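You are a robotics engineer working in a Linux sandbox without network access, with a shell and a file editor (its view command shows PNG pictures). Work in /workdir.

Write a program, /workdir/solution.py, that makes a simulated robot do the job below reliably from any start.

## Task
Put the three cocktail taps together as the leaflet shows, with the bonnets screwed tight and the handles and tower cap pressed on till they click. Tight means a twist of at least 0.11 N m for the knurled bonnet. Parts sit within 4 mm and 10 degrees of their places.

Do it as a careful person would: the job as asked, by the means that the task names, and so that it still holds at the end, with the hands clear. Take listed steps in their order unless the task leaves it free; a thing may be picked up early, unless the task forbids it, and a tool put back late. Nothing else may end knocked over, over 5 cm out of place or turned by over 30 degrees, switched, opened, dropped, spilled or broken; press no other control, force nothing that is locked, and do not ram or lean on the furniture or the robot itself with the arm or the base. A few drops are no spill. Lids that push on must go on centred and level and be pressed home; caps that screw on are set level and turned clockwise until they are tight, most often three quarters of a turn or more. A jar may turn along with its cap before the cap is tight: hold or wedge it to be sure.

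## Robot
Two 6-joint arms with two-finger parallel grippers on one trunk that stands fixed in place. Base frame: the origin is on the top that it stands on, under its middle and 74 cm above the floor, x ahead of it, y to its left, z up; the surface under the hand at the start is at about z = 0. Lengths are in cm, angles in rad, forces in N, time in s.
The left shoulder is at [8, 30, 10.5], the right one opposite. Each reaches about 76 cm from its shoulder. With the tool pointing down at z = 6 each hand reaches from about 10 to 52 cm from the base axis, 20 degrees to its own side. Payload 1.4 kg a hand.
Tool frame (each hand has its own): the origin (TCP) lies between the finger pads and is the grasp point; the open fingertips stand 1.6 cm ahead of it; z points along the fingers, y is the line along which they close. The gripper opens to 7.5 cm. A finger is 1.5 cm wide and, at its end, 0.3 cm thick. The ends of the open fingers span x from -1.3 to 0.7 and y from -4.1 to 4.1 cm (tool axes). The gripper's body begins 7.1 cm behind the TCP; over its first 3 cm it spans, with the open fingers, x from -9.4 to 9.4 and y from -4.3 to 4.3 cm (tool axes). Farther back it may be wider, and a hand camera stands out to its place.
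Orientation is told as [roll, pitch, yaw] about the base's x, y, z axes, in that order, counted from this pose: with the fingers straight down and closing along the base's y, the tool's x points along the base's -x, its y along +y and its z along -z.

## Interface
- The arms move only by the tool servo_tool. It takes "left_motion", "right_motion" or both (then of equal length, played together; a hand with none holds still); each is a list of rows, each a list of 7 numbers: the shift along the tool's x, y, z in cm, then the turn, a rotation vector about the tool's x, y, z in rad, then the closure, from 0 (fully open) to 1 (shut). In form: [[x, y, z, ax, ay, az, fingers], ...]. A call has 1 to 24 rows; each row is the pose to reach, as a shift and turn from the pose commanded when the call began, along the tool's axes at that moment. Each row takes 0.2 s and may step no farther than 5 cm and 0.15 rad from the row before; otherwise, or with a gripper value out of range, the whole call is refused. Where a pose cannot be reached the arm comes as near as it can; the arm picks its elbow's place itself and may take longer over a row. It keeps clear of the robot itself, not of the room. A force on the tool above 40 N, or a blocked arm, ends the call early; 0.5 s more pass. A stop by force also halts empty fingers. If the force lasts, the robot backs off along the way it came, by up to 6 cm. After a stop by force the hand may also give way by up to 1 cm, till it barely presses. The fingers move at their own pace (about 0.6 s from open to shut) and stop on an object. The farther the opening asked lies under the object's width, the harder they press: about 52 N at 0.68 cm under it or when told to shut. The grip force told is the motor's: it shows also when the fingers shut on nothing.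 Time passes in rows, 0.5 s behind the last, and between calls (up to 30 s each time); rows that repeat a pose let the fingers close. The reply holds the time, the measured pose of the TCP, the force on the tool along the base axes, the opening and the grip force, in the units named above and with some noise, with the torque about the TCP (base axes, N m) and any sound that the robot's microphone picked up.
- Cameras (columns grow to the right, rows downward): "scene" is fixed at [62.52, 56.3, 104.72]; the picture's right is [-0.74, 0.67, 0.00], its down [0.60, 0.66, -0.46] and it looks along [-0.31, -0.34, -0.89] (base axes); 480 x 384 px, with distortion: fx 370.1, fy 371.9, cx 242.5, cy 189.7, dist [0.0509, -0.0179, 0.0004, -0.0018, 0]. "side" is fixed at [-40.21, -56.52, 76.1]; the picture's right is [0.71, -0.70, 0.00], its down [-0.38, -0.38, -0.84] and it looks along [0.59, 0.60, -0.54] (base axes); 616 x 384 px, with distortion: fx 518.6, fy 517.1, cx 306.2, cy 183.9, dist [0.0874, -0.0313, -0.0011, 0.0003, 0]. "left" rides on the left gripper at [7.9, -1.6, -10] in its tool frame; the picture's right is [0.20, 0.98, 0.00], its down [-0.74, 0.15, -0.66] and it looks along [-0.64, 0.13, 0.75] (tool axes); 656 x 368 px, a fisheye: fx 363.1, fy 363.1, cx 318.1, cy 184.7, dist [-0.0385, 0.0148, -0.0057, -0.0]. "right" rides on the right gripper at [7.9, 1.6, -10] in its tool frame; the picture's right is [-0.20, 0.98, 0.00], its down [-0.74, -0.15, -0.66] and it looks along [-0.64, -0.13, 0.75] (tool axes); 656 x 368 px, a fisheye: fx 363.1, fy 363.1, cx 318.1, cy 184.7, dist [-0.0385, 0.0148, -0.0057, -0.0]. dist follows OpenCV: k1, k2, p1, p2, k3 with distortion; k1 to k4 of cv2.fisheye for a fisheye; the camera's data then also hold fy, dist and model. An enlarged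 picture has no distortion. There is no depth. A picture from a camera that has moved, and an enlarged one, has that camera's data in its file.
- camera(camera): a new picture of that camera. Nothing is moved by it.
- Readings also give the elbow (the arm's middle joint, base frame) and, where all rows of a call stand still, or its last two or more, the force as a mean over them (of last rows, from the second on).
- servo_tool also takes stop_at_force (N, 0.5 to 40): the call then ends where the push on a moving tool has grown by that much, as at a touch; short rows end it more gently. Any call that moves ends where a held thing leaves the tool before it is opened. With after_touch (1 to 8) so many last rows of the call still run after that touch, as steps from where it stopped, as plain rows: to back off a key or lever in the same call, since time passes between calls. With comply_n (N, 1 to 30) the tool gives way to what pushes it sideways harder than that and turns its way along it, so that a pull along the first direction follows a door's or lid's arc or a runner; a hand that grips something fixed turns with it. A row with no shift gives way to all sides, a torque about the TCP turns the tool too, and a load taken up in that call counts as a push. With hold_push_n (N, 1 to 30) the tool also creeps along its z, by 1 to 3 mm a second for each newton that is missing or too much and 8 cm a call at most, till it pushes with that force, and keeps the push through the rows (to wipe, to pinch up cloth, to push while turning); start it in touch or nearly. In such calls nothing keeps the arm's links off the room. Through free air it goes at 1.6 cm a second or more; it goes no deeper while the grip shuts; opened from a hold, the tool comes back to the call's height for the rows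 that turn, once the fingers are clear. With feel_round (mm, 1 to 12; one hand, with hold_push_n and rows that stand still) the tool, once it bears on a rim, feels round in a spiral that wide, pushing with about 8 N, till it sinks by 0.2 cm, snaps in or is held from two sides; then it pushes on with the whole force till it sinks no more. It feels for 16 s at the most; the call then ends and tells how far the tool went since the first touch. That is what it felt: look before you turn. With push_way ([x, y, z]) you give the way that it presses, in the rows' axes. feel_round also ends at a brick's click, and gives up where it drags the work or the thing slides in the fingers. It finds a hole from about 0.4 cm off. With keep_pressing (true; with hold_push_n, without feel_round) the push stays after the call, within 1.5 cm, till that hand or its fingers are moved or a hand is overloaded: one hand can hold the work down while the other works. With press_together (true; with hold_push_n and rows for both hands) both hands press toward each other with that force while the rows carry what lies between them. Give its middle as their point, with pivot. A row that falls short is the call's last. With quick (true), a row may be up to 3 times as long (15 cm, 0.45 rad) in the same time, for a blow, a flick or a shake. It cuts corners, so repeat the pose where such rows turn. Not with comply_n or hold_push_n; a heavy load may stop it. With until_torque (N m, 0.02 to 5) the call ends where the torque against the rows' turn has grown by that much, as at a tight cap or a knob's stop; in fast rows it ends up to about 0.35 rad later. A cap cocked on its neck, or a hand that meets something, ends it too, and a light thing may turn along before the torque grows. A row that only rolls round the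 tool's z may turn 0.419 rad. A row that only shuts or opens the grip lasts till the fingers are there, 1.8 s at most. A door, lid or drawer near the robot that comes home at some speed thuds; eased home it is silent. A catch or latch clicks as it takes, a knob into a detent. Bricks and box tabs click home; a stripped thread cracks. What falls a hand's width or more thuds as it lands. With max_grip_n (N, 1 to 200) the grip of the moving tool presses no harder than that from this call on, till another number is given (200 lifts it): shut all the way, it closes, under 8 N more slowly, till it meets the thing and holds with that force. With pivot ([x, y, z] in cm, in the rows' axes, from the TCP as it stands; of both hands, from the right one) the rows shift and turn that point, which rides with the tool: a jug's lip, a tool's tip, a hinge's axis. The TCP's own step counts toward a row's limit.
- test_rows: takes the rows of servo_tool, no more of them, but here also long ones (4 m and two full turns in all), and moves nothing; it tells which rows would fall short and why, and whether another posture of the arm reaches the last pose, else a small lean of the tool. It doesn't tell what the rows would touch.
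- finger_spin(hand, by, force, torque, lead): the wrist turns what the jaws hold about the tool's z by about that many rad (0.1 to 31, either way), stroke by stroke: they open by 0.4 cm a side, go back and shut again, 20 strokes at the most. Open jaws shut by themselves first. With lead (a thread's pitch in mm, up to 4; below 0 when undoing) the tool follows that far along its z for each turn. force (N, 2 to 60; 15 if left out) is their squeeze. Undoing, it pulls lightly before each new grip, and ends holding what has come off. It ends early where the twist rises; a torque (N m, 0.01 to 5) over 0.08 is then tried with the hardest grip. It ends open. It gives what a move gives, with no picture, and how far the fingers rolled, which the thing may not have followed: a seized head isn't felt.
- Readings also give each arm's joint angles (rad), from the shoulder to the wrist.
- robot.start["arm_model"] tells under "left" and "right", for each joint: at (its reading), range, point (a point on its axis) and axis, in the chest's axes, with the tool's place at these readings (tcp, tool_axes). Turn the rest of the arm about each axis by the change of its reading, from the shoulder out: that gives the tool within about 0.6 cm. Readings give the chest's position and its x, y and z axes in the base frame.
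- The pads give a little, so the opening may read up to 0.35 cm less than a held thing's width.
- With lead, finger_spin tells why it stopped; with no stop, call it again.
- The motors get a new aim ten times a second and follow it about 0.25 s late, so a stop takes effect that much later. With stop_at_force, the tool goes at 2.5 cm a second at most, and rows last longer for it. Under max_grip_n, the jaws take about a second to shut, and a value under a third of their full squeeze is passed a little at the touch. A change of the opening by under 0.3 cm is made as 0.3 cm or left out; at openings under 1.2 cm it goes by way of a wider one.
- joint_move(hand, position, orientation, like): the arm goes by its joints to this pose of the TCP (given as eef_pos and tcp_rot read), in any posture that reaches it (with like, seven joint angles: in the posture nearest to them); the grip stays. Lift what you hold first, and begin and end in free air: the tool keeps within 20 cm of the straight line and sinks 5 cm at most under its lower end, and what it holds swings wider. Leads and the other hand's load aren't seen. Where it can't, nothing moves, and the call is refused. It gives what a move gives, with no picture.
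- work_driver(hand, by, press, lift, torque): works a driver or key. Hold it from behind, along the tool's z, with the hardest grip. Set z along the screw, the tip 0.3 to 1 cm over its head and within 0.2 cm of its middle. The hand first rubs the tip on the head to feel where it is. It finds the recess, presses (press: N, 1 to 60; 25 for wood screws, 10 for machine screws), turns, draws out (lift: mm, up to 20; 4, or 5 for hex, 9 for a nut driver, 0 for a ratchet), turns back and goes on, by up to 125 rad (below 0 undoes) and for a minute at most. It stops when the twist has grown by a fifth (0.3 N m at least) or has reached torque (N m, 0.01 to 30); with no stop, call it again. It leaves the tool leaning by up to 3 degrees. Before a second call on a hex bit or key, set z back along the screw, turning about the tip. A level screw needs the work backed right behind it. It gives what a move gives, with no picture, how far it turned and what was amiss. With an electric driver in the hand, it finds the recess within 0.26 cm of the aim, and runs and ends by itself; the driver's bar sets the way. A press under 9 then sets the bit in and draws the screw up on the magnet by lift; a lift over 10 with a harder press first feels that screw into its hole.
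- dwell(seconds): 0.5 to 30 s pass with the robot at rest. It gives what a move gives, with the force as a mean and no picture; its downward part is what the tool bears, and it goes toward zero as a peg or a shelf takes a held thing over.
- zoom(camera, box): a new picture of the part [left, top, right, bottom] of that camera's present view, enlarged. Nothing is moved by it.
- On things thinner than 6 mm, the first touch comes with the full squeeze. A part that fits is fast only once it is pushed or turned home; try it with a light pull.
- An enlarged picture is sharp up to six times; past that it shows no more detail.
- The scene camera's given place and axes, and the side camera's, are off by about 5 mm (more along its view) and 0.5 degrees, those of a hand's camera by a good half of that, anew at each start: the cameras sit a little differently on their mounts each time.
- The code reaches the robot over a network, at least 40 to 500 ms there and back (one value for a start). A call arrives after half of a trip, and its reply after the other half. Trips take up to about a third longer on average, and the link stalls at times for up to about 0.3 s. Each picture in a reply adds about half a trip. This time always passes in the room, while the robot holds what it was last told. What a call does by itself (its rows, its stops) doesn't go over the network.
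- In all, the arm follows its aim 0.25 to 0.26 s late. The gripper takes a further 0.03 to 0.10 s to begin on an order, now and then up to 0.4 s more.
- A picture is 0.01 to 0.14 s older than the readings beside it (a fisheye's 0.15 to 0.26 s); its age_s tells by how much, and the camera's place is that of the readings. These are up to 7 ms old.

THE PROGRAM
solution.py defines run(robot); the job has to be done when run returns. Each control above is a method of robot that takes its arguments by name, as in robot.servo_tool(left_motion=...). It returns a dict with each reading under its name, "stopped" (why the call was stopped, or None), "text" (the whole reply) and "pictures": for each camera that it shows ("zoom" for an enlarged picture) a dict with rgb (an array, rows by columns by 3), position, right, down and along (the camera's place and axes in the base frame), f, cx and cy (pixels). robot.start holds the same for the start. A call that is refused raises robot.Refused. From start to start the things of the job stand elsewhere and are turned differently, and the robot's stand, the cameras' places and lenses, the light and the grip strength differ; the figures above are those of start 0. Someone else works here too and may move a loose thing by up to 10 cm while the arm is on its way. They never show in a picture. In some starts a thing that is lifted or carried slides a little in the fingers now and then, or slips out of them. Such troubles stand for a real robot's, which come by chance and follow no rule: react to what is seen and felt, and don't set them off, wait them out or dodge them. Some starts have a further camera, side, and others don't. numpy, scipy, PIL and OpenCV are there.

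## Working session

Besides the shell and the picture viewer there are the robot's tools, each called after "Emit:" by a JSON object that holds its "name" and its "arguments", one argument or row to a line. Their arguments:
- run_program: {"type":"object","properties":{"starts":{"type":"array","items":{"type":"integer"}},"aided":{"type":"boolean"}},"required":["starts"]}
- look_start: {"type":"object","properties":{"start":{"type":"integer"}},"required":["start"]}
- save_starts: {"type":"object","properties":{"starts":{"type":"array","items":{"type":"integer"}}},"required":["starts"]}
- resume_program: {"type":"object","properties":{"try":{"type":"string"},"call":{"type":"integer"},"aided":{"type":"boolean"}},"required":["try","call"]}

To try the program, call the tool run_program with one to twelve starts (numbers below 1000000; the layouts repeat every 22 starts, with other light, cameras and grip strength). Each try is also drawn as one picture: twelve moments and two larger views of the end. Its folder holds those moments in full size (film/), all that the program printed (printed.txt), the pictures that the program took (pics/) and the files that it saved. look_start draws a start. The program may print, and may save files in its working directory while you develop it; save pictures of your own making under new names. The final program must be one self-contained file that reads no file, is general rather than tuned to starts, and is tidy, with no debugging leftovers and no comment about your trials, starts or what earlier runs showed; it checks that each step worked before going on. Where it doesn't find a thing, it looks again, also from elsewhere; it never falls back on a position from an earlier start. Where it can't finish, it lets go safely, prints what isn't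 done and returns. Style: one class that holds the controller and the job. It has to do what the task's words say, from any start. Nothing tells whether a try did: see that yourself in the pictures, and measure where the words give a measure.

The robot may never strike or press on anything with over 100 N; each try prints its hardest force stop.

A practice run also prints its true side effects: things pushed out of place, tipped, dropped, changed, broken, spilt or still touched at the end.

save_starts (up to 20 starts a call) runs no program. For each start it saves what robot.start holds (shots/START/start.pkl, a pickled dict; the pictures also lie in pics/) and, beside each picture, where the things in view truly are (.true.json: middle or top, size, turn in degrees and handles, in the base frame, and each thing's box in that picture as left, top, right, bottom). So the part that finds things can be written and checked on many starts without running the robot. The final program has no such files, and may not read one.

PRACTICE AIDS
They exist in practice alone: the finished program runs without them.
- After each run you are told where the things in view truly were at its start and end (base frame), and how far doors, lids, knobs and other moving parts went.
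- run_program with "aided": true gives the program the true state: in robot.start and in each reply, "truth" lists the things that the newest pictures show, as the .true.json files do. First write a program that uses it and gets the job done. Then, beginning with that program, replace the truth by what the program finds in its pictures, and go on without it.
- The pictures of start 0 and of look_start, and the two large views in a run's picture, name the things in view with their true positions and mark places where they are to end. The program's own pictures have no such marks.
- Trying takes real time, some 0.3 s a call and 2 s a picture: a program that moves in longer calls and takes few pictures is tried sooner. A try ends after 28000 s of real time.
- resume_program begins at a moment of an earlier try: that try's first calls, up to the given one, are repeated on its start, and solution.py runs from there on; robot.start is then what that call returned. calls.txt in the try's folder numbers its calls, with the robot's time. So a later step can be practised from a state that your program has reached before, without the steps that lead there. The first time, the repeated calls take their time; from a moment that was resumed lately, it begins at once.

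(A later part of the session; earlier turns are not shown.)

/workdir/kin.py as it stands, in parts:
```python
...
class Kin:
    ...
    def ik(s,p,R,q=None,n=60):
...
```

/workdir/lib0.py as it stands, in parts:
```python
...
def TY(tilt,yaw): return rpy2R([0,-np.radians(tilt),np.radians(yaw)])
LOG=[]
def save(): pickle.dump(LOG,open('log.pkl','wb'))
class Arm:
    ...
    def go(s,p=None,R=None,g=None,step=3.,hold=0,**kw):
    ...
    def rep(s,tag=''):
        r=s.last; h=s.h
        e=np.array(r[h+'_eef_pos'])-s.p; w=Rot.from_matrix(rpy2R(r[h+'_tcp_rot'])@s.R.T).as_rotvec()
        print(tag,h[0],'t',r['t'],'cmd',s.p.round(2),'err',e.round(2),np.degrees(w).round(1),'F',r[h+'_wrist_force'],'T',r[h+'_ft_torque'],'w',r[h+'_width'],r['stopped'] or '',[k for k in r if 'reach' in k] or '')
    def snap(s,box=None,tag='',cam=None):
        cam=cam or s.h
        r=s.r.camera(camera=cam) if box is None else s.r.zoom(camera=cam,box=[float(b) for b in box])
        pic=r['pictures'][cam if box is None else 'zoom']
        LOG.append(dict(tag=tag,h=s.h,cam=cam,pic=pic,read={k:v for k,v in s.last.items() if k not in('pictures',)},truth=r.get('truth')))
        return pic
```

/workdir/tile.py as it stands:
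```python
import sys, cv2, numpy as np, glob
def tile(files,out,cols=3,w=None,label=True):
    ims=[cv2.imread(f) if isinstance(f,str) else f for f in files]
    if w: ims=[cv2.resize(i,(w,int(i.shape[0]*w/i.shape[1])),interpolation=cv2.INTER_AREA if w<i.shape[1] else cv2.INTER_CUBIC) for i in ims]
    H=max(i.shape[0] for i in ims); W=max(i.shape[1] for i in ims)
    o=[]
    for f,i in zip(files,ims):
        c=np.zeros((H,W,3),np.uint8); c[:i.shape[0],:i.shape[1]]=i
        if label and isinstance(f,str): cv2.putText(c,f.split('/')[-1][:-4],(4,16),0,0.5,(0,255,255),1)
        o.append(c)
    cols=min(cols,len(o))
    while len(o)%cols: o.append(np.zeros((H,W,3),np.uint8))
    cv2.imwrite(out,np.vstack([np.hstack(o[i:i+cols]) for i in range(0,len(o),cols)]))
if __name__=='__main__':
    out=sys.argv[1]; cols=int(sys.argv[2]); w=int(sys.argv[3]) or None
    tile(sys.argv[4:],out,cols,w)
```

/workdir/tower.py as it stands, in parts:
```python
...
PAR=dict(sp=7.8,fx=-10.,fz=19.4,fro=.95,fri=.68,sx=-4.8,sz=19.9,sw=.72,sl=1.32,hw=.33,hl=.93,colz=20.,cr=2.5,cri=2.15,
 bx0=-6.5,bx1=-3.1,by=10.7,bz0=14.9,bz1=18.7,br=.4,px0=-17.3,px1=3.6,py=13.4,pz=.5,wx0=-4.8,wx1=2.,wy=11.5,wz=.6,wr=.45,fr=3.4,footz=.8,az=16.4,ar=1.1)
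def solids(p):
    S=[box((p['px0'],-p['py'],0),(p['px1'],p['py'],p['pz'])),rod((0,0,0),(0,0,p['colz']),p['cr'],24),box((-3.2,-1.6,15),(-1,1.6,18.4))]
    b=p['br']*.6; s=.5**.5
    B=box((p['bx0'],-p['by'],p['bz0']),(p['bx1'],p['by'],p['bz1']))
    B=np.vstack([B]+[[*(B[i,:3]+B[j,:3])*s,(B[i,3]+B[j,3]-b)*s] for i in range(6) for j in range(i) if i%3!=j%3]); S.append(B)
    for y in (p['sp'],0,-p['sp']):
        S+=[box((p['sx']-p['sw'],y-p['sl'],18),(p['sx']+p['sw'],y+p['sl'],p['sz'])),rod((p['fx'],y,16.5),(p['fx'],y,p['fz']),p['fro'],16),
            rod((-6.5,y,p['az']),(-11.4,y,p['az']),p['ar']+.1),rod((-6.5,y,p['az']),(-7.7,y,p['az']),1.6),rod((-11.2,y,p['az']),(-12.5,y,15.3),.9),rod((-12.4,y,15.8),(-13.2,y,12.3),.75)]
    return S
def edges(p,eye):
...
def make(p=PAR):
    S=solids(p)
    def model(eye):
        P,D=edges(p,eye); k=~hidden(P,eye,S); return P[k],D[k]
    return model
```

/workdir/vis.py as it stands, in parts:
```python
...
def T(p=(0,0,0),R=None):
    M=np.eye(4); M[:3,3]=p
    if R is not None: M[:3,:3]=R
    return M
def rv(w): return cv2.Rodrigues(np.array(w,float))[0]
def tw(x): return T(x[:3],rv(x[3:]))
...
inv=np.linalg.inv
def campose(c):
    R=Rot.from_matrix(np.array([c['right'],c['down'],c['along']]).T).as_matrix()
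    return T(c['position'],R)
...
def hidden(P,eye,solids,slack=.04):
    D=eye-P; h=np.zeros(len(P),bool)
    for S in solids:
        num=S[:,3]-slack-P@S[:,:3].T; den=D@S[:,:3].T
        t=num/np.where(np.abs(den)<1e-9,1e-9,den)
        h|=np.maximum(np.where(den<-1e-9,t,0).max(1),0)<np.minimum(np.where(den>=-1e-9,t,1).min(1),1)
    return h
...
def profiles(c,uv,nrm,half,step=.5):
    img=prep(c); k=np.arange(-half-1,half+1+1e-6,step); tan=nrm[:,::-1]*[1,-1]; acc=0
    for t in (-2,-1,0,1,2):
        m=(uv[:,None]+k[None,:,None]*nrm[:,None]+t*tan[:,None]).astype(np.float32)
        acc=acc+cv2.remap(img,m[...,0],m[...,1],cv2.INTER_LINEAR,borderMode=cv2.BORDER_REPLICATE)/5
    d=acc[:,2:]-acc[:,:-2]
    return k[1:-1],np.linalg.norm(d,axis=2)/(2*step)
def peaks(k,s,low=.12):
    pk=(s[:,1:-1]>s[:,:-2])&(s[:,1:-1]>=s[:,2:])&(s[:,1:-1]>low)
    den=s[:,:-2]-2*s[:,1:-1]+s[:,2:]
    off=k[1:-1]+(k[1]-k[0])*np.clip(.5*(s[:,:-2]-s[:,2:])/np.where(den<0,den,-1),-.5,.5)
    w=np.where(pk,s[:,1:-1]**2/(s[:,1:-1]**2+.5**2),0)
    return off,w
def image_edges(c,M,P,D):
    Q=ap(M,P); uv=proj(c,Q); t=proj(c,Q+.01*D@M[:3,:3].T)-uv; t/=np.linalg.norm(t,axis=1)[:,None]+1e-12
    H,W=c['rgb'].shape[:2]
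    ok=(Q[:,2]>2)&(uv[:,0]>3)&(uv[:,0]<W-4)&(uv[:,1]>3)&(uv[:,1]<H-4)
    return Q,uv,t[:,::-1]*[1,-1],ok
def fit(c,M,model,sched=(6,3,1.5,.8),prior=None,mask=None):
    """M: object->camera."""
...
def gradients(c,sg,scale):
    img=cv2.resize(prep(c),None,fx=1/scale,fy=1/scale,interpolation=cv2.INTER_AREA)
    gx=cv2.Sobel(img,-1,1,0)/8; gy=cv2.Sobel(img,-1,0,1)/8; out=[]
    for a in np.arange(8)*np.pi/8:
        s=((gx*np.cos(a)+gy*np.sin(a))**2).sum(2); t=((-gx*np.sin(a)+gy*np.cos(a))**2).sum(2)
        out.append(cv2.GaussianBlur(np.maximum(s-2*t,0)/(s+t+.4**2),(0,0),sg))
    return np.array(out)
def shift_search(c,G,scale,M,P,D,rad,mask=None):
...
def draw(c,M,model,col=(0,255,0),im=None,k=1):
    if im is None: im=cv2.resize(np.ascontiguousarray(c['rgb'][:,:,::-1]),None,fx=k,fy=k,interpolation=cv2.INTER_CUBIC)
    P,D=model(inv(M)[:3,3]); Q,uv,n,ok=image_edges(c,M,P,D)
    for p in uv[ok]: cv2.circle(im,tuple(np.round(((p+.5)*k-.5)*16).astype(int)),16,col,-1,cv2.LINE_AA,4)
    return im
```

View /workdir/view/a.png

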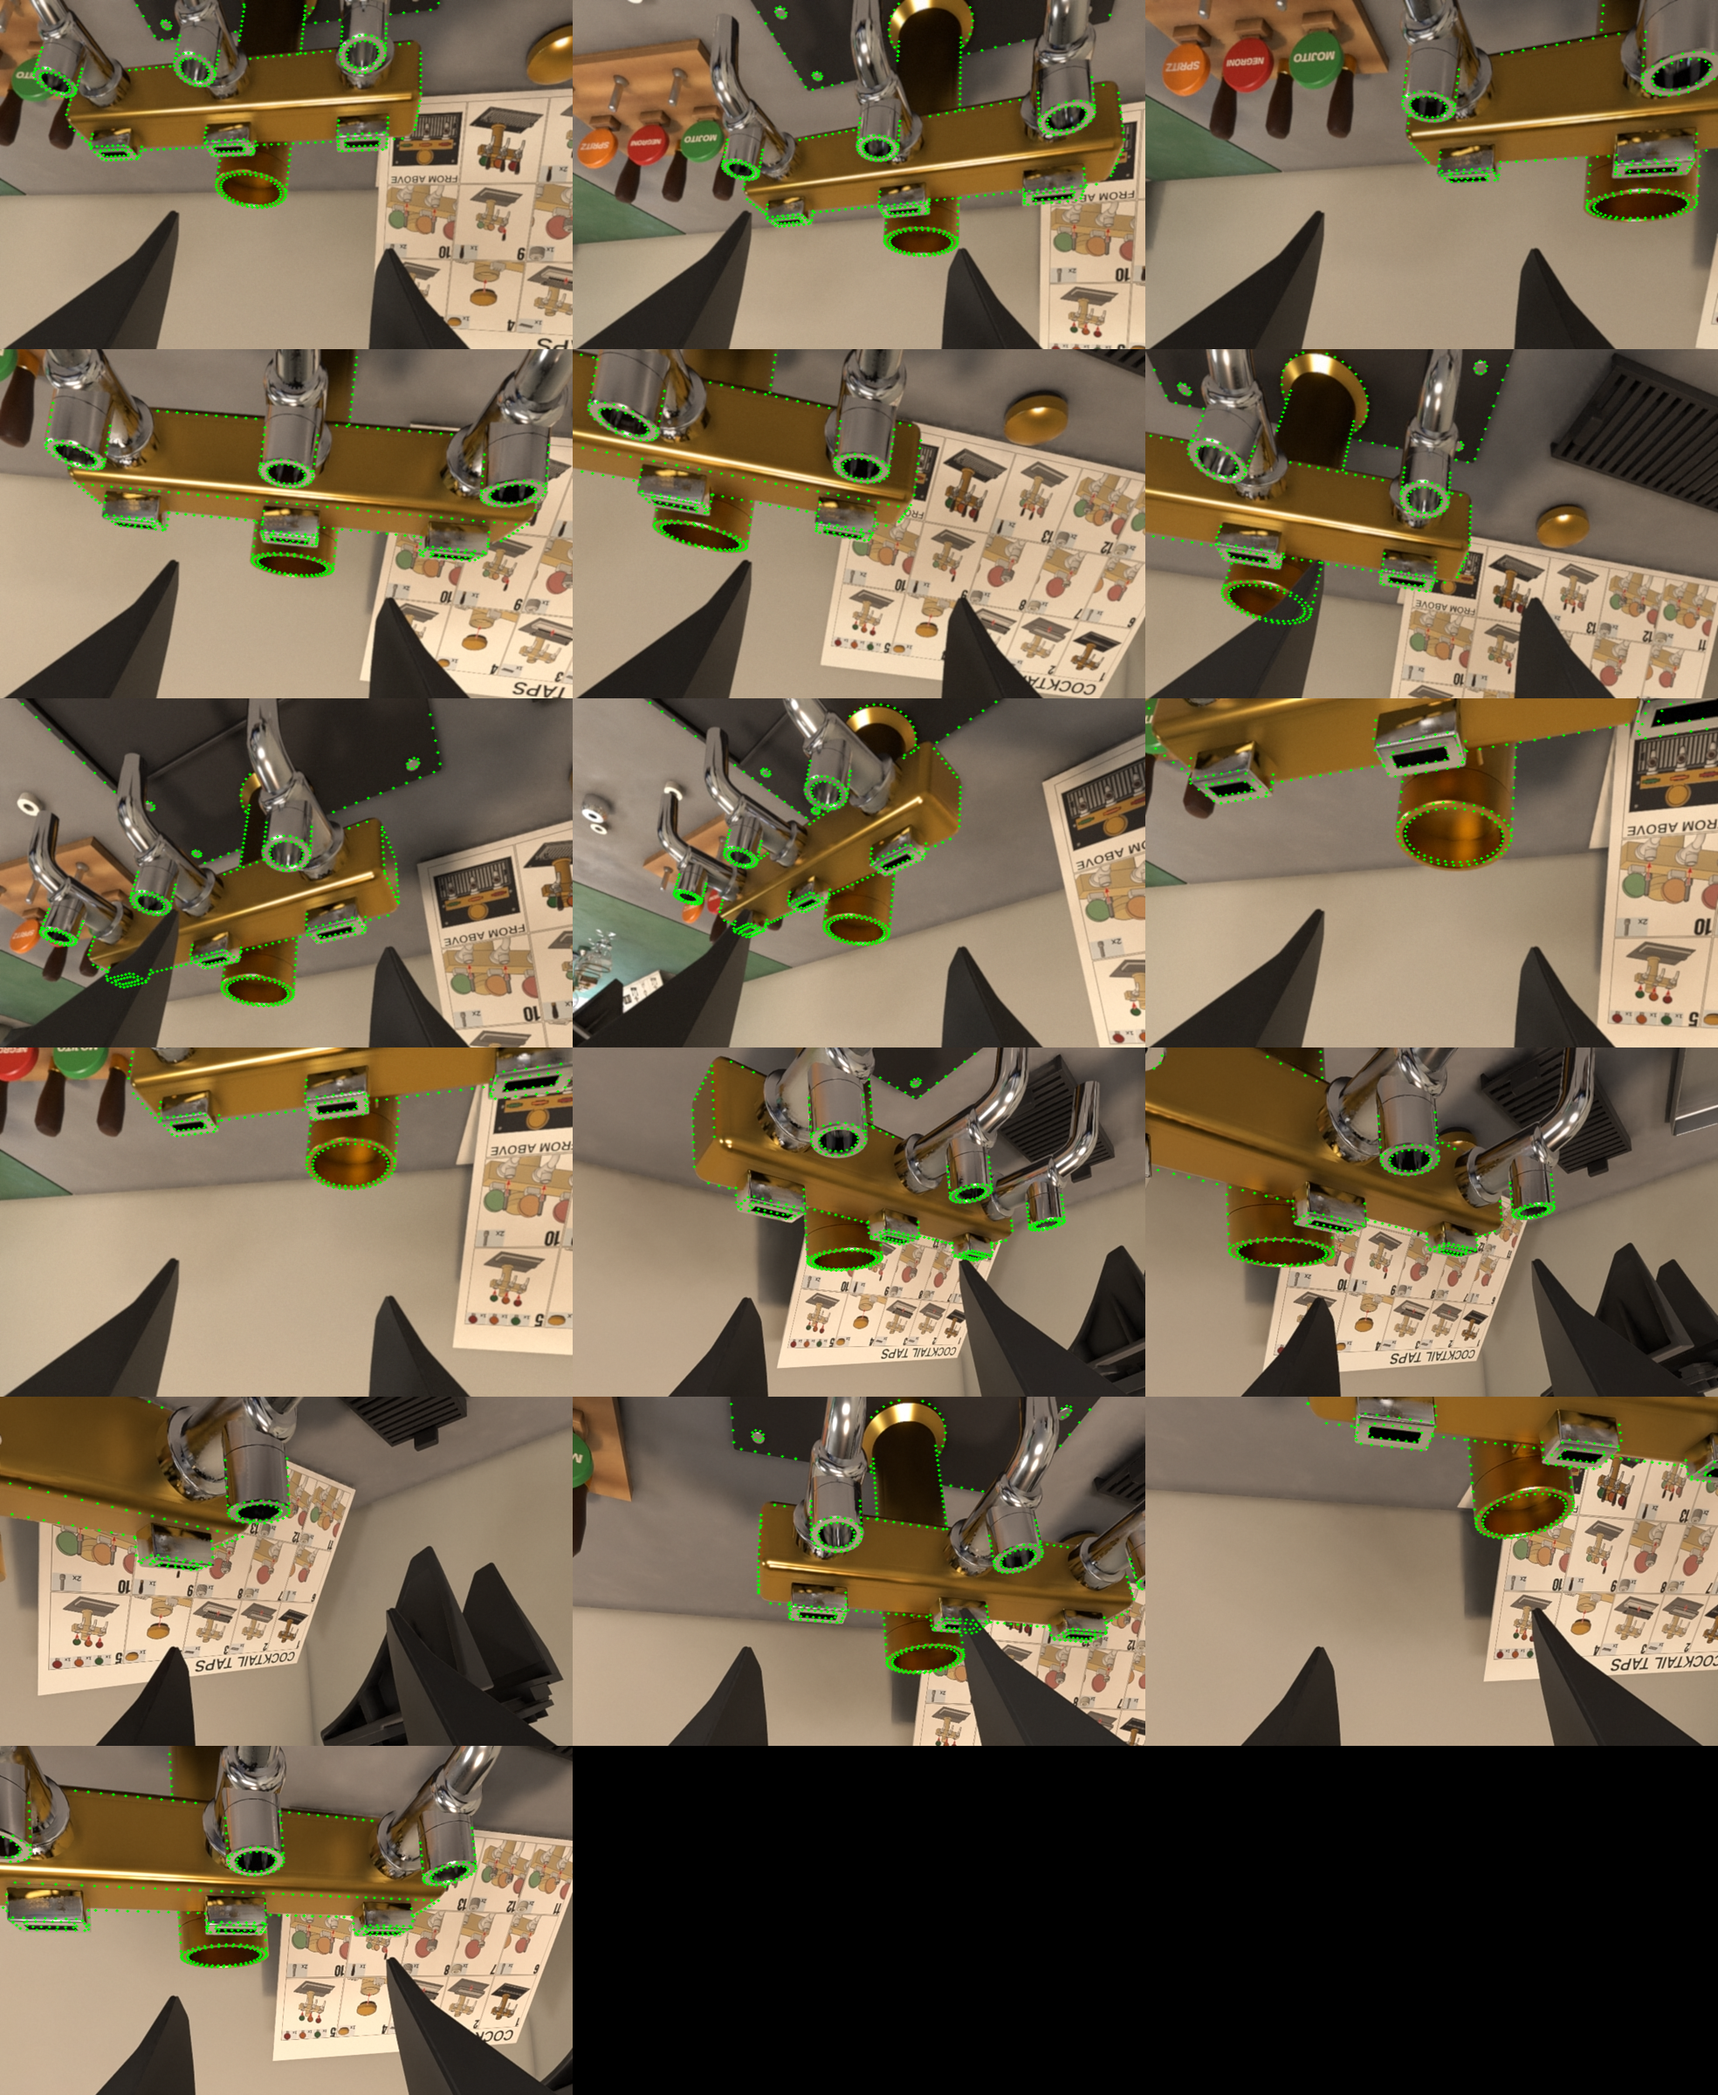

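```bash
cd /workdir; cat > refine.py <<'E'
from vis import *
def refine(views,par,edges,solids,free,sched=(3,3,2,2,1.5,1.5,1,1,.8,.8),verbose=True,pw=20,posew=1.):
    """views: list of [pic,M,mask]"""
    par=dict(par); n=len(free)
    for sg in sched:
        A=np.zeros((n,n)); b=np.zeros(n); keep=[]; S=solids(par); qs=[]
        for v in views:
            c,M,mask=v; eye=inv(M)[:3,3]; P,D=edges(par,eye); k=~hidden(P,eye,S)
            Q,uv,nr,ok=image_edges(c,M,P,D); ok&=k
            if mask is not None: ok[ok]&=~mask[uv[ok,1].astype(int),uv[ok,0].astype(int)]
            Q,uv,nr=Q[ok],uv[ok],nr[ok]
            off,w=peaks(*profiles(c,uv,nr,int(3*sg+2)))
            g=c['f']/Q[:,2:]*np.c_[nr,-(nr*Q[:,:2]).sum(1)/Q[:,2]]; ctr=Q.mean(0); Jm=np.c_[g,np.cross(Q-ctr,g)]
            Jp=np.array([(((edges({**par,f:par[f]+1e-3},eye)[0]-P)[ok]@M[:3,:3].T)*g).sum(1)/1e-3 for f in free]).T
            Jp[np.abs(Jp)>1e3]=0
            a=w*np.exp(-.5*(off/sg)**2); tot=a.sum(1); W=tot/(tot+.15); tgt=(a*off).sum(1)/(tot+1e-9); qs.append(W.mean())
            Hm=inv(Jm.T@(Jm*W[:,None])+posew*np.diag([.5]*3+[50]*3)); B=Jm.T@(Jp*W[:,None]); gm=Jm.T@(W*tgt)
            A+=Jp.T@(Jp*W[:,None])-B.T@Hm@B; b+=Jp.T@(W*tgt)-B.T@Hm@gm; keep.append((Hm,B,gm,ctr))
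        x=np.linalg.solve(A+pw*np.eye(n),b)*1.3
        for f,d in zip(free,x): par[f]+=d
        for v,(Hm,B,gm,ctr) in zip(views,keep): v[1]=T(ctr)@tw(Hm@(gm-B@x))@T(-ctr)@v[1]
    if verbose: print({k:round(float(v),3) for k,v in par.items()}); print(np.round(qs,2))
    return par
E
cat > t2.py <<'E'
import pickle,json
from tower import *
from refine import refine
from tile import tile
L=pickle.load(open('runs/006_start6/log.pkl','rb')); Ms=pickle.load(open('t1.pkl','rb'))
views=[[e['pic'],M,None] for e,M in zip(L,Ms)]
model=make()
for s,t in {3:(39.55,10.8,0),6:(39.1,10.83,0),9:(50.45,-9.34,-1.571),16:(50.49,-8.82,-1.571)}.items():
    for f in ('004','005','006','008','009','010'):
        try: c=json.load(open(f'runs/005_start{s}/pics/{f}_zoom.json'))
        except: continue
        c={k:np.array(v) for k,v in c.items()}; c['rgb']=cv2.imread(f'runs/005_start{s}/pics/{f}_zoom.png')[:,:,::-1]
        if f in ('004','008') and False: continue
        M=inv(campose(c))@T((t[0],t[1],0),rv(Z*t[2])); P,D=model(inv(M)[:3,3])
        sc,d=shift_search(c,gradients(c,1.,2),2,M,P,D,30)
        M=tw([0,0,0,-d[1]/c['f'],d[0]/c['f'],0])@M
        M,q,n=fit(c,M,model,(4,3,2,1.5,1)); print(s,f,round(q,2),n)
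        if q>.55 and n>400: views.append([c,M,None])
free=[k for k in PAR if k not in('sp','az','ar','wz','fz')]
p=refine(views,PAR,edges,solids,free,(4,4,3,3,3,2,2,2,2,1.5,1.5,1.5,1,1,1,1,.8,.8,.8))
pickle.dump((p,[v[1] for v in views]),open('t2.pkl','wb'))
m=make(p); tile([draw(views[i][0],views[i][1],m,k=1.5)[:560] for i in (3,6,8,13,17,20)],'view/a.png',2)
E
python3 t2.py
```

```text
3 005 0.81 675
3 006 0.77 524
3 009 0.77 662
3 010 0.76 570
6 005 0.83 649
6 006 0.78 595
6 009 0.84 682
6 010 0.79 545
9 005 0.81 604
9 006 0.76 478
9 009 0.85 635
9 010 0.79 553
16 005 0.83 668
16 006 0.8 525
16 009 0.8 606
16 010 0.74 536
{'sp': 7.8, 'fx': -10.027, 'fz': 19.4, 'fro': 0.999, 'fri': 0.667, 'sx': -4.795, 'sz': 19.999, 'sw': 0.685, 'sl': 1.381, 'hw': 0.272, 'hl': 0.916, 'colz': 19.965, 'cr': 2.577, 'cri': 2.218, 'bx0': -6.561, 'bx1': -3.041, 'by': 10.753, 'bz0': 14.701, 'bz1': 18.513, 'br': 0.414, 'px0': -17.344, 'px1': 3.653, 'py': 13.501, 'pz': 0.39, 'wx0': -4.798, 'wx1': 2.029, 'wy': 11.537, 'wz': 0.6, 'wr': 0.48, 'fr': 3.427, 'footz': 0.973, 'az': 16.4, 'ar': 1.1}
[0.77 0.76 0.73 0.75 0.74 0.71 0.71 0.74 0.75 0.73 0.79 0.78 0.71 0.78
 0.78 0.78 0.82 0.81 0.77 0.79 0.83 0.83 0.84 0.82 0.82 0.82 0.84 0.83
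 0.84 0.83 0.82 0.8 ]
```

View /workdir/view/a.png

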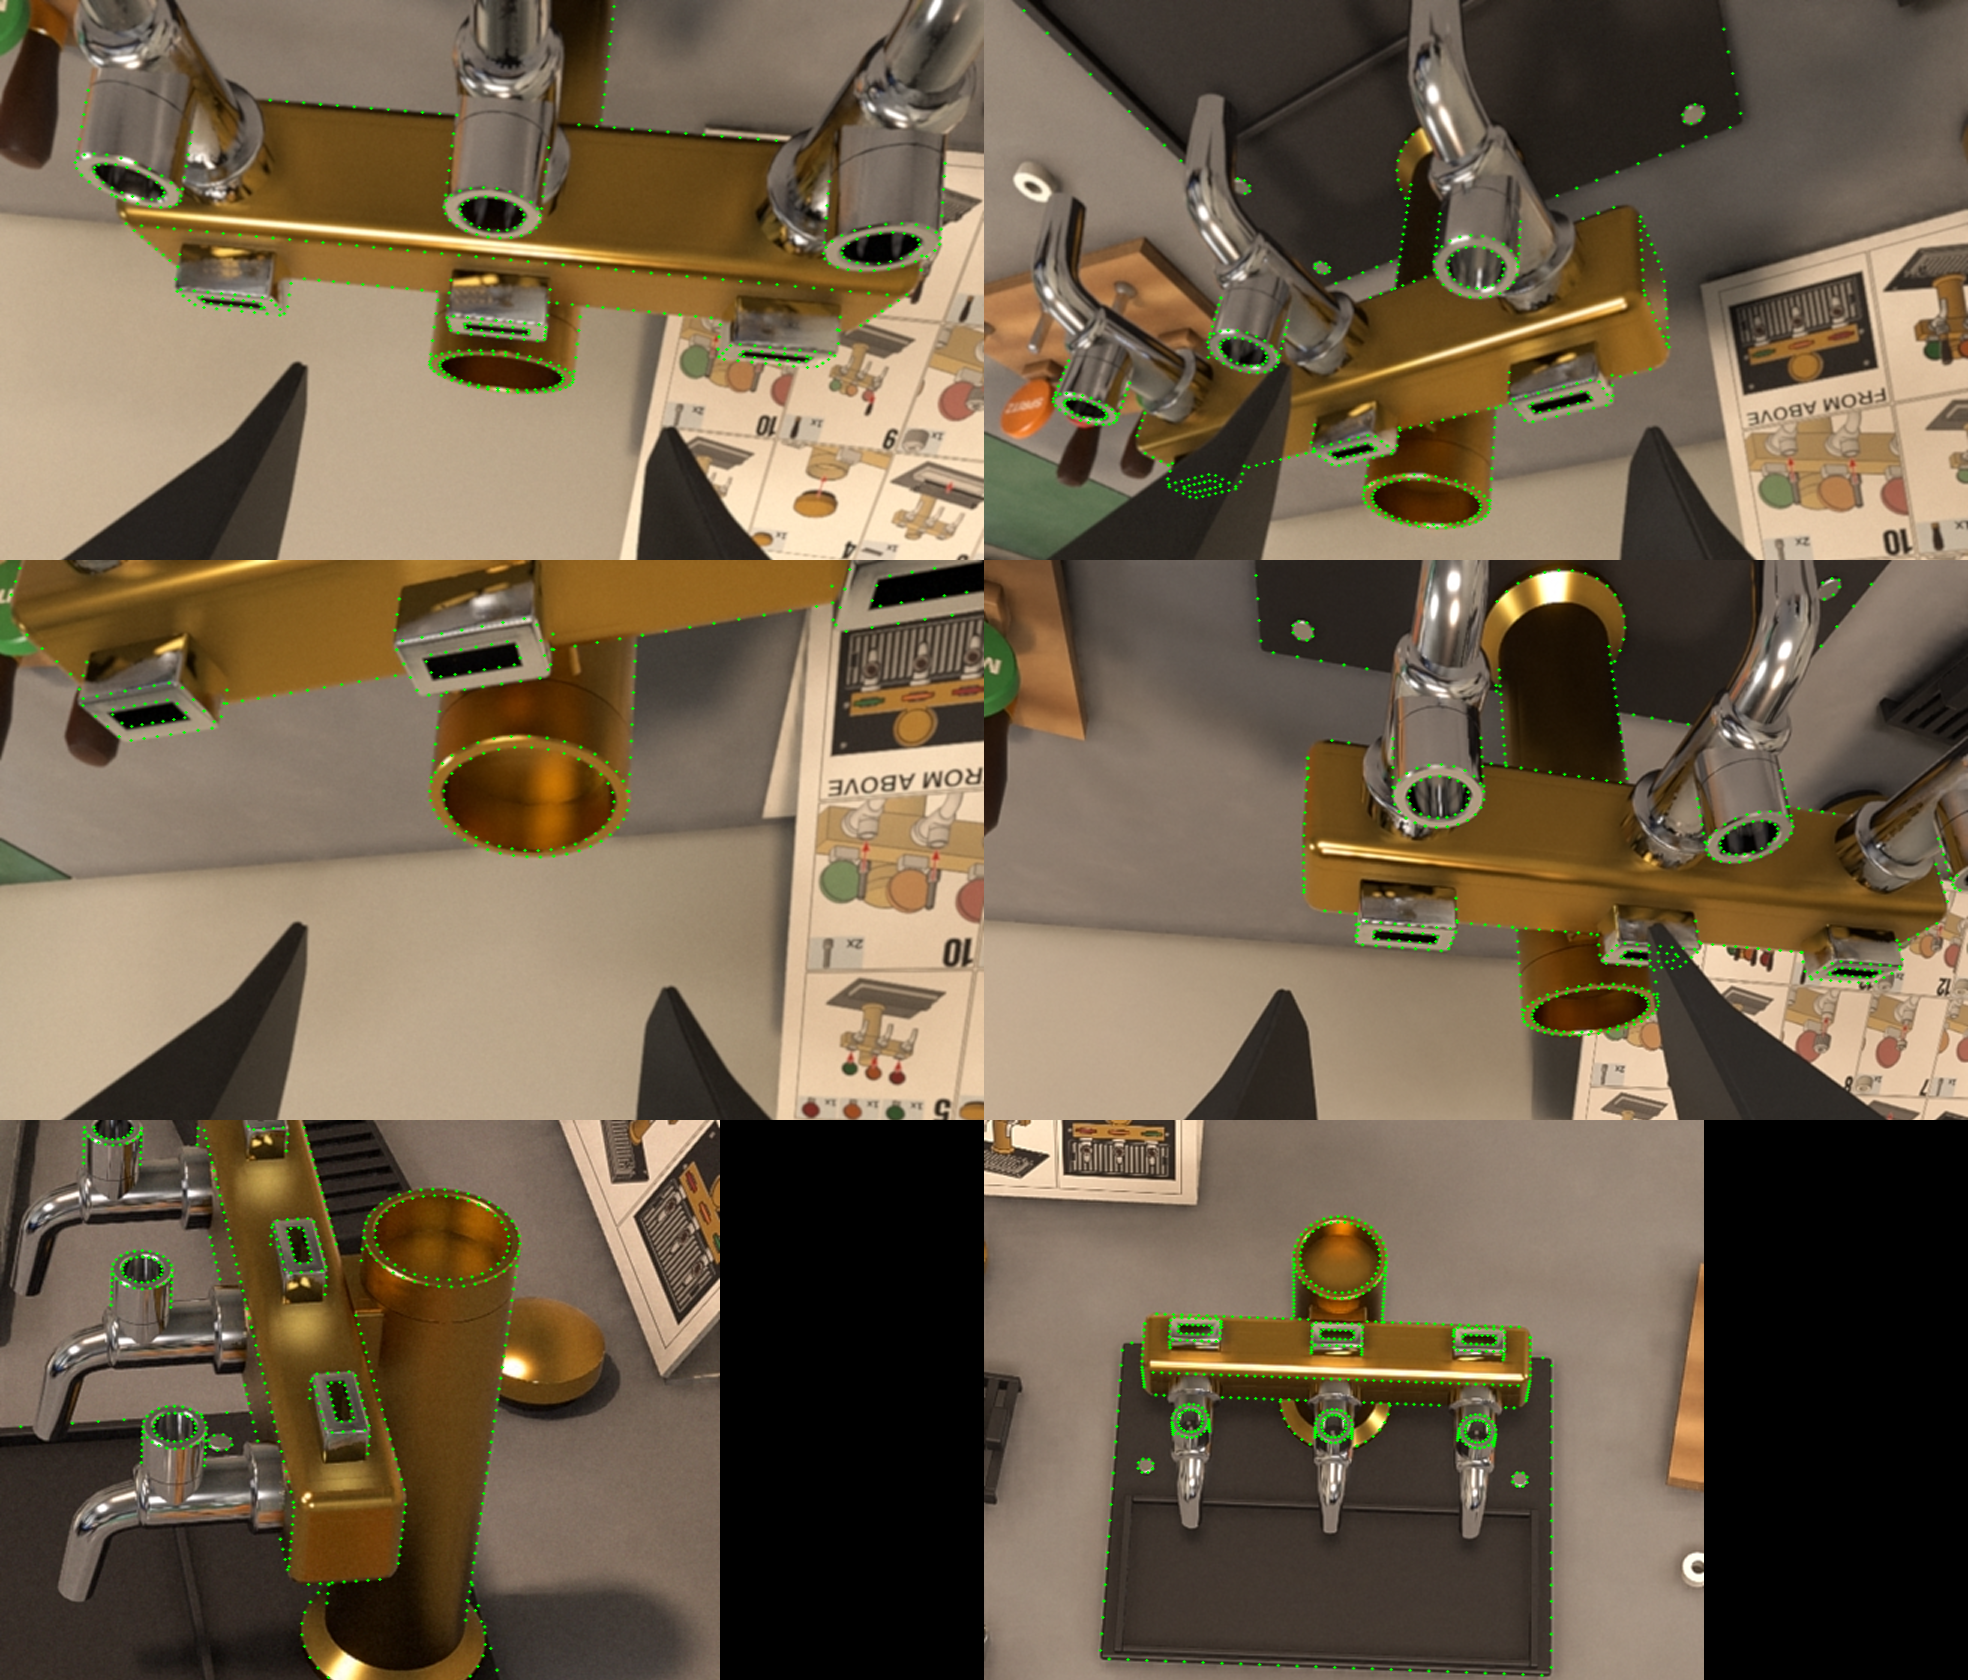

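```bash
cd /workdir; python3 - <<'E'
import pickle,re
p,_=pickle.load(open('t2.pkl','rb'))
s=open('tower.py').read()
s=re.sub(r"PAR=dict\(.*?\)\ndef solids","PAR="+repr({k:round(float(v),3) for k,v in p.items()})+"\ndef solids",s,flags=re.S)
open('tower.py','w').write(s)
E
cat > mk.sh <<'E'
#!/bin/bash
# concatenates dev modules into solution.py
cat "$@" | grep -v -E '^from (vis|tower|kin|lib0|refine|parts) import' > solution.py
E
chmod +x mk.sh; sed -i '/^if __name__/,$d' kin.py
cat > p2.py <<'E'
def run(robot):
    rng=np.random.default_rng(5)
    A={h:Arm(robot,h) for h in('left','right')}; K={h:Kin(robot.start,h) for h in A}
    LOG.append(dict(start={k:v for k,v in robot.start.items() if k!='pictures'}))
    A['right'].go([32,-30,22],TY(30,0)); A['left'].go([30,34,22],TY(25,0))
    for h,sg in(('left',1),('right',-1)):
        a=A[h]; k=K[h]; a.go([28,30*sg,28],TY(40,-10*sg)); n=0
        def okpath(p,R):
            q=k.at.copy(); w=Rot.from_matrix(a.R.T@R).as_rotvec()
            for t in np.linspace(0,1,8):
                q,e,m=k.ik(a.p+t*(p-a.p),a.R@Rot.from_rotvec(w*t).as_matrix(),q)
                if e>.01 or m.min()<.04: return False
            return True
        while n<26:
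            p=rng.uniform([18,-14,25],[38,32,33]); t=rng.uniform(15,55); y=rng.uniform(-70,70)
            R=Rot.from_rotvec([rng.normal()*.1,0,0]).as_matrix()@TY(t,y)
            if p[0]>25 and p[2]<26.5: continue
            C=p+R@[7.9,-1.6*sg,-10]; d=np.array([34,11,15])-C; d=R.T@d/np.linalg.norm(d)
            if d@[-.77,.13*sg,.62]<.9 or d@[-.77,.13*sg,.62]<0 or C[2]<26 or not okpath(p,R): continue
            a.go(p,R,hold=2,step=4); a.rep(); a.snap([60,0,580,300],'w'); n+=1
        a.go([28,30*sg,28],TY(40,-10*sg)); a.go([30,34*sg,22],TY(25,0)); a.rep()
    save()
E
./mk.sh kin.py lib0.py p2.py
```

```text
(no output)
```

Emit:
{"name": "run_program", "arguments": {
  "starts": [6,3]
}}

```text
start 6: the program ran to its end; ended at 110 s after 112 calls; force stops 0; side effects: none; picture: runs/007_start6/film.png
truly, at the start (base frame, cm): drip tray middle [22.4, 43.2, 1.1], turned -107.0 degrees; drip grate middle [37.2, 42.0, 1.6], turned -97.0 degrees; negroni badge middle [40.6, -21.6, 4.7], turned -99.0 degrees; valve lever middle [36.5, -13.9, 2.8], turned -99.0 degrees; nylon bush middle [29.1, -11.8, 0.5], turned -92.0 degrees; spritz badge middle [39.5, -28.5, 4.7], turned -99.0 degrees; valve lever middle [35.4, -20.8, 2.8], turned -99.0 degrees; nylon bush middle [12.0, -11.4, 0.5], turned -74.0 degrees; mojito badge middle [41.7, -14.7, 4.7], turned -99.0 degrees; valve lever middle [34.4, -27.7, 2.8], turned -99.0 degrees; nylon bush middle [24.8, -26.9, 0.5], turned -80.0 degrees; tower cap middle [48.1, 35.6, 1.5], turned -78.0 degrees; knurled bonnet middle [15.3, -6.5, 1.1], turned -101.0 degrees; tap handle middle [46.8, -15.5, 5.5], turned -99.0 degrees; knurled bonnet middle [17.1, -24.2, 1.1], turned -96.0 degrees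; tap handle middle [45.7, -22.4, 5.5], turned -99.0 degrees
truly, at the end (base frame, cm): drip tray middle [22.4, 43.2, 1.1], turned -107.0 degrees; drip grate middle [37.2, 42.0, 1.6], turned -97.0 degrees; negroni badge middle [40.6, -21.6, 4.7], turned -99.0 degrees; valve lever middle [36.5, -13.9, 2.8], turned -99.0 degrees; nylon bush middle [29.1, -11.8, 0.5], turned -92.0 degrees; spritz badge middle [39.5, -28.5, 4.7], turned -99.0 degrees; valve lever middle [35.4, -20.8, 2.8], turned -99.0 degrees; nylon bush middle [12.0, -11.4, 0.5], turned -74.0 degrees; mojito badge middle [41.7, -14.7, 4.7], turned -99.0 degrees; valve lever middle [34.4, -27.7, 2.8], turned -99.0 degrees; nylon bush middle [24.8, -26.9, 0.5], turned -80.0 degrees; tower cap middle [48.1, 35.6, 1.5], turned -78.0 degrees; knurled bonnet middle [15.3, -6.5, 1.1], turned -101.0 degrees; tap handle middle [46.8, -15.5, 5.5], turned -99.0 degrees; knurled bonnet middle [17.1, -24.2, 1.1], turned -96.0 degrees; tap handle middle [45.7, -22.4, 5.5], turned -99.0 degrees
, 0.4] T [0.04, -0.03, -0.01] w 7.5  
 r t 74.2 cmd [ 19.19 -11.04  26.25] err [ 0.02 -0.08  0.1 ] [-0.2  0.1 -0.3] F [1.3, 0.1, 2.3] T [-0.01, -0.01, -0.02] w 7.5  
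 r t 75.9 cmd [20.24 -4.73 29.5 ] err [0.13 0.17 0.13] [ 0.3 -0.1  0.1] F [-0.3, -2.4, -2.3] T [0.03, 0.0, -0.01] w 7.5  
 r t 77.6 cmd [19.87 -5.21 25.79] err [-0.02 -0.07  0.02] [-0.   0.3 -0.3] F [0.7, 0.3, 1.9] T [-0.02, -0.02, -0.03] w 7.5  
 r t 79.5 cmd [20.09 -7.47 27.66] err [-0.06 -0.03  0.1 ] [0.1 0.2 0.3] F [2.1, 2.1, 2.1] T [0.01, -0.01, 0.02] w 7.5  
 r t 81.4 cmd [ 19.09 -12.92  26.  ] err [0.16 0.06 0.05] [ 0.2 -0.4 -0.4] F [0.2, 0.9, 1.5] T [0.03, 0.0, -0.07] w 7.5  
 r t 82.9 cmd [ 22.52 -12.15  28.29] err [ 0.05 -0.02 -0.04] [ 0.  -0.2 -0.3] F [-1.5, -0.8, -3.4] T [0.01, -0.01, -0.05] w 7.5  
 r t 84.7 cmd [25.91 -9.97 27.34] err [ 0.   -0.03  0.07] [0.3 0.1 0.1] F [-0.2, -0.8, 0.2] T [-0.01, -0.01, 0.01] w 7.5  
 r t 86.4 cmd [23.95 -7.79 26.33] err [-0.13 -0.18  0.04] [-0.3  0.2 -0.3] F [0.6, 2.0, 1.7] T [-0.03, -0.01, -0.03] w 7.5  
 r t 88.0 cmd [19.52 -5.4  25.19] err [-0.03  0.11  0.13] [ 0.5 -0.3  0.5] F [0.9, 1.0, 1.3] T [0.04, 0.0, 0.04] w 7.5  
 r t 89.5 cmd [18.81  0.41 28.77] err [0.02 0.08 0.05] [ 0.3 -0.  -0.5] F [-0.3, -2.4, -2.5] T [0.01, -0.03, -0.02] w 7.5  
 r t 90.8 cmd [20.71 -1.09 28.38] err [ 0.02 -0.07 -0.12] [-0.4  0.2 -0.4] F [-0.5, 0.5, 0.1] T [-0.02, 0.05, -0.05] w 7.5  
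 r t 93.1 cmd [18.31  9.95 27.6 ] err [0.12 0.05 0.05] [0.3 0.1 0.5] F [-0.8, -3.9, -4.0] T [0.05, 0.0, -0.01] w 7.5  
 r t 95.5 cmd [ 19.74 -12.07  29.49] err [0.21 0.09 0.17] [ 0.2 -0.1 -0.4] F [0.3, 0.9, 1.4] T [0.02, -0.04, -0.03] w 7.5  
 r t 97.5 cmd [24.71  5.78 25.21] err [0.05 0.03 0.28] [0.4 0.1 0.4] F [0.4, -0.2, 0.6] T [-0.01, 0.04, 0.03] w 7.5  
 r t 99.7 cmd [18.47 -8.95 30.41] err [0.24 0.09 0.14] [ 0.2 -0.2 -0.3] F [0.1, 1.6, 2.7] T [0.02, -0.06, -0.04] w 7.5  
 r t 101.2 cmd [22.94 -7.22 25.7 ] err [-0.06 -0.13  0.14] [-0.1  0.1 -0.2] F [0.5, 1.8, 2.5] T [-0.02, 0.04, -0.01] w 7.5  
 r t 102.7 cmd [20.47 -3.2  26.63] err [-0.01  0.17  0.11] [0.8 0.1 0.3] F [-0.2, -1.8, -2.8] T [0.09, -0.01, 0.0] w 7.5  
 r t 104.2 cmd [19.35 -5.82 25.16] err [0.   0.15 0.2 ] [0.5 0.1 0.4] F [0.3, -1.9, -2.0] T [0.05, 0.01, 0.01] w 7.5  
 r t 105.9 cmd [18.35 -2.16 25.06] err [-0.03 -0.04  0.22] [ 0.4 -0.3 -0.4] F [0.0, -0.5, 0.2] T [-0.03, -0.01, -0.01] w 7.5  
 r t 110.0 cmd [ 30. -34.  22.] err [-0.03  0.12  0.09] [0.1 0.1 0.2] F [-1.9, -0.6, -3.4] T [0.03, -0.01, 0.05] w 7.5

start 3: the program ran to its end; ended at 114 s after 112 calls; force stops 0; side effects: none; picture: runs/007_start3/film.png
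truly, at the start (base frame, cm): drip tray middle [24.0, 41.8, 1.1], turned -101.0 degrees; drip grate middle [40.0, 42.8, 1.6], turned -82.0 degrees; negroni badge middle [36.8, -23.3, 4.7], turned -95.0 degrees; valve lever middle [32.2, -15.9, 2.8], turned -95.0 degrees; nylon bush middle [15.0, 5.7, 0.5], turned -51.0 degrees; spritz badge middle [36.2, -30.3, 4.7], turned -95.0 degrees; valve lever middle [31.6, -22.9, 2.8], turned -95.0 degrees; nylon bush middle [21.3, -16.3, 0.5], turned -80.0 degrees; mojito badge middle [37.4, -16.3, 4.7], turned -95.0 degrees; valve lever middle [31.1, -29.9, 2.8], turned -95.0 degrees; nylon bush middle [24.8, -28.6, 0.5], turned -57.0 degrees; tower cap middle [48.0, 25.4, 1.5], turned -95.0 degrees; knurled bonnet middle [34.0, -9.0, 1.1], turned -98.0 degrees; tap handle middle [42.6, -16.8, 5.5], turned -95.0 degrees; knurled bonnet middle [14.7, -14.8, 1.1], turned -55.0 degrees; tap handle middle [42.0, -23.7, 5.5], turned -95.0 degrees
truly, at the end (base frame, cm): drip tray middle [24.0, 41.8, 1.1], turned -101.0 degrees; drip grate middle [40.0, 42.8, 1.6], turned -82.0 degrees; negroni badge middle [36.8, -23.3, 4.7], turned -95.0 degrees; valve lever middle [32.2, -15.9, 2.8], turned -95.0 degrees; nylon bush middle [15.0, 5.7, 0.5], turned -51.0 degrees; spritz badge middle [36.2, -30.3, 4.7], turned -95.0 degrees; valve lever middle [31.6, -22.9, 2.8], turned -95.0 degrees; nylon bush middle [21.3, -16.3, 0.5], turned -80.0 degrees; mojito badge middle [37.4, -16.3, 4.7], turned -95.0 degrees; valve lever middle [31.1, -29.9, 2.8], turned -95.0 degrees; nylon bush middle [24.8, -28.6, 0.5], turned -57.0 degrees; tower cap middle [48.0, 25.4, 1.5], turned -95.0 degrees; knurled bonnet middle [34.0, -9.0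, 1.1], turned -98.0 degrees; tap handle middle [42.6, -16.8, 5.5], turned -95.0 degrees; knurled bonnet middle [14.7, -14.8, 1.1], turned -55.0 degrees; tap handle middle [42.0, -23.7, 5.5], turned -95.0 degrees
0, 0.01] w 7.5  
 r t 76.5 cmd [ 19.19 -11.04  26.25] err [-0.06 -0.01  0.07] [ 0.1  0.2 -0.4] F [1.2, 1.7, 1.7] T [-0.04, 0.01, -0.02] w 7.5  
 r t 78.3 cmd [20.24 -4.73 29.5 ] err [0.09 0.12 0.06] [ 0.1 -0.1  0.4] F [-1.3, -2.0, -2.5] T [0.01, -0.03, -0.01] w 7.5  
 r t 80.1 cmd [19.87 -5.21 25.79] err [ 0.02  0.   -0.01] [ 0.   0.1 -0.2] F [-0.7, -1.4, -1.6] T [-0.02, 0.0, -0.03] w 7.5  
 r t 82.0 cmd [20.09 -7.47 27.66] err [ 0.07  0.11 -0.06] [-0.   0.2  0.2] F [2.0, 1.3, 1.6] T [0.01, 0.0, 0.04] w 7.5  
 r t 84.0 cmd [ 19.09 -12.92  26.  ] err [0.15 0.07 0.07] [ 0.4 -0.2 -0.4] F [1.0, 0.1, 1.0] T [-0.03, -0.01, -0.05] w 7.5  
 r t 85.5 cmd [ 22.52 -12.15  28.29] err [0.14 0.04 0.  ] [ 0.  -0.4 -0.5] F [-0.9, -0.3, -2.8] T [0.02, -0.02, -0.06] w 7.5  
 r t 87.3 cmd [25.91 -9.97 27.34] err [-0.12 -0.05 -0.1 ] [-0.2  0.1  0.4] F [-1.1, -1.5, -2.3] T [-0.02, 0.02, 0.03] w 7.5  
 r t 89.1 cmd [23.95 -7.79 26.33] err [-0.1  -0.   -0.07] [-0.3  0.4 -0.3] F [0.8, 1.7, 1.7] T [-0.03, 0.04, -0.05] w 7.5  
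 r t 90.9 cmd [19.52 -5.4  25.19] err [0.02 0.09 0.02] [ 0.1 -0.1  0.3] F [-1.4, -2.3, -3.7] T [0.07, 0.0, 0.04] w 7.5  
 r t 92.4 cmd [18.81  0.41 28.77] err [-0.02  0.04  0.04] [ 0.3 -0.1 -0.3] F [-0.9, -3.8, -2.5] T [0.02, 0.0, 0.03] w 7.5  
 r t 93.8 cmd [20.71 -1.09 28.38] err [-0.03 -0.08 -0.11] [-0.4  0.2 -0.3] F [0.5, 1.5, 2.7] T [-0.09, 0.0, -0.01] w 7.5  
 r t 96.2 cmd [18.31  9.95 27.6 ] err [-0.03  0.06  0.05] [ 0.3 -0.   0.3] F [0.0, -1.8, -0.6] T [0.05, 0.0, 0.01] w 7.5  
 r t 98.6 cmd [ 19.74 -12.07  29.49] err [ 0.12 -0.01  0.04] [ 0.2 -0.4 -0.5] F [0.0, 0.6, 0.9] T [0.01, -0.03, -0.01] w 7.5  
 r t 100.7 cmd [24.71  5.78 25.21] err [ 0.    0.07 -0.04] [0.4 0.  0.2] F [-0.3, -3.9, -2.7] T [-0.01, -0.03, 0.04] w 7.5  
 r t 103.0 cmd [18.47 -8.95 30.41] err [ 0.1   0.25 -0.03] [ 0.  -0.1 -0.2] F [-0.8, 1.2, 1.7] T [0.04, -0.05, -0.03] w 7.5  
 r t 104.5 cmd [22.94 -7.22 25.7 ] err [-0.04 -0.13 -0.07] [-0.5  0.3 -0.3] F [0.3, 1.5, 2.5] T [-0.03, 0.02, -0.08] w 7.5  
 r t 106.2 cmd [20.47 -3.2  26.63] err [0.01 0.17 0.07] [ 0.7 -0.1  0.2] F [-0.8, -1.5, -3.0] T [0.02, -0.02, 0.0] w 7.5  
 r t 107.8 cmd [19.35 -5.82 25.16] err [0.06 0.12 0.02] [0.1 0.1 0.4] F [0.0, -1.7, -2.1] T [0.06, -0.01, 0.01] w 7.5  
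 r t 109.5 cmd [18.35 -2.16 25.06] err [0.1  0.05 0.08] [ 0.2 -0.1 -0.3] F [-1.2, -1.8, -2.8] T [0.02, -0.03, -0.04] w 7.5  
 r t 113.5 cmd [ 30. -34.  22.] err [-0.18  0.1   0.04] [ 0.3 -0.2  0.3] F [0.2, -0.1, 1.2] T [0.03, 0.09, 0.01] w 7.5
```

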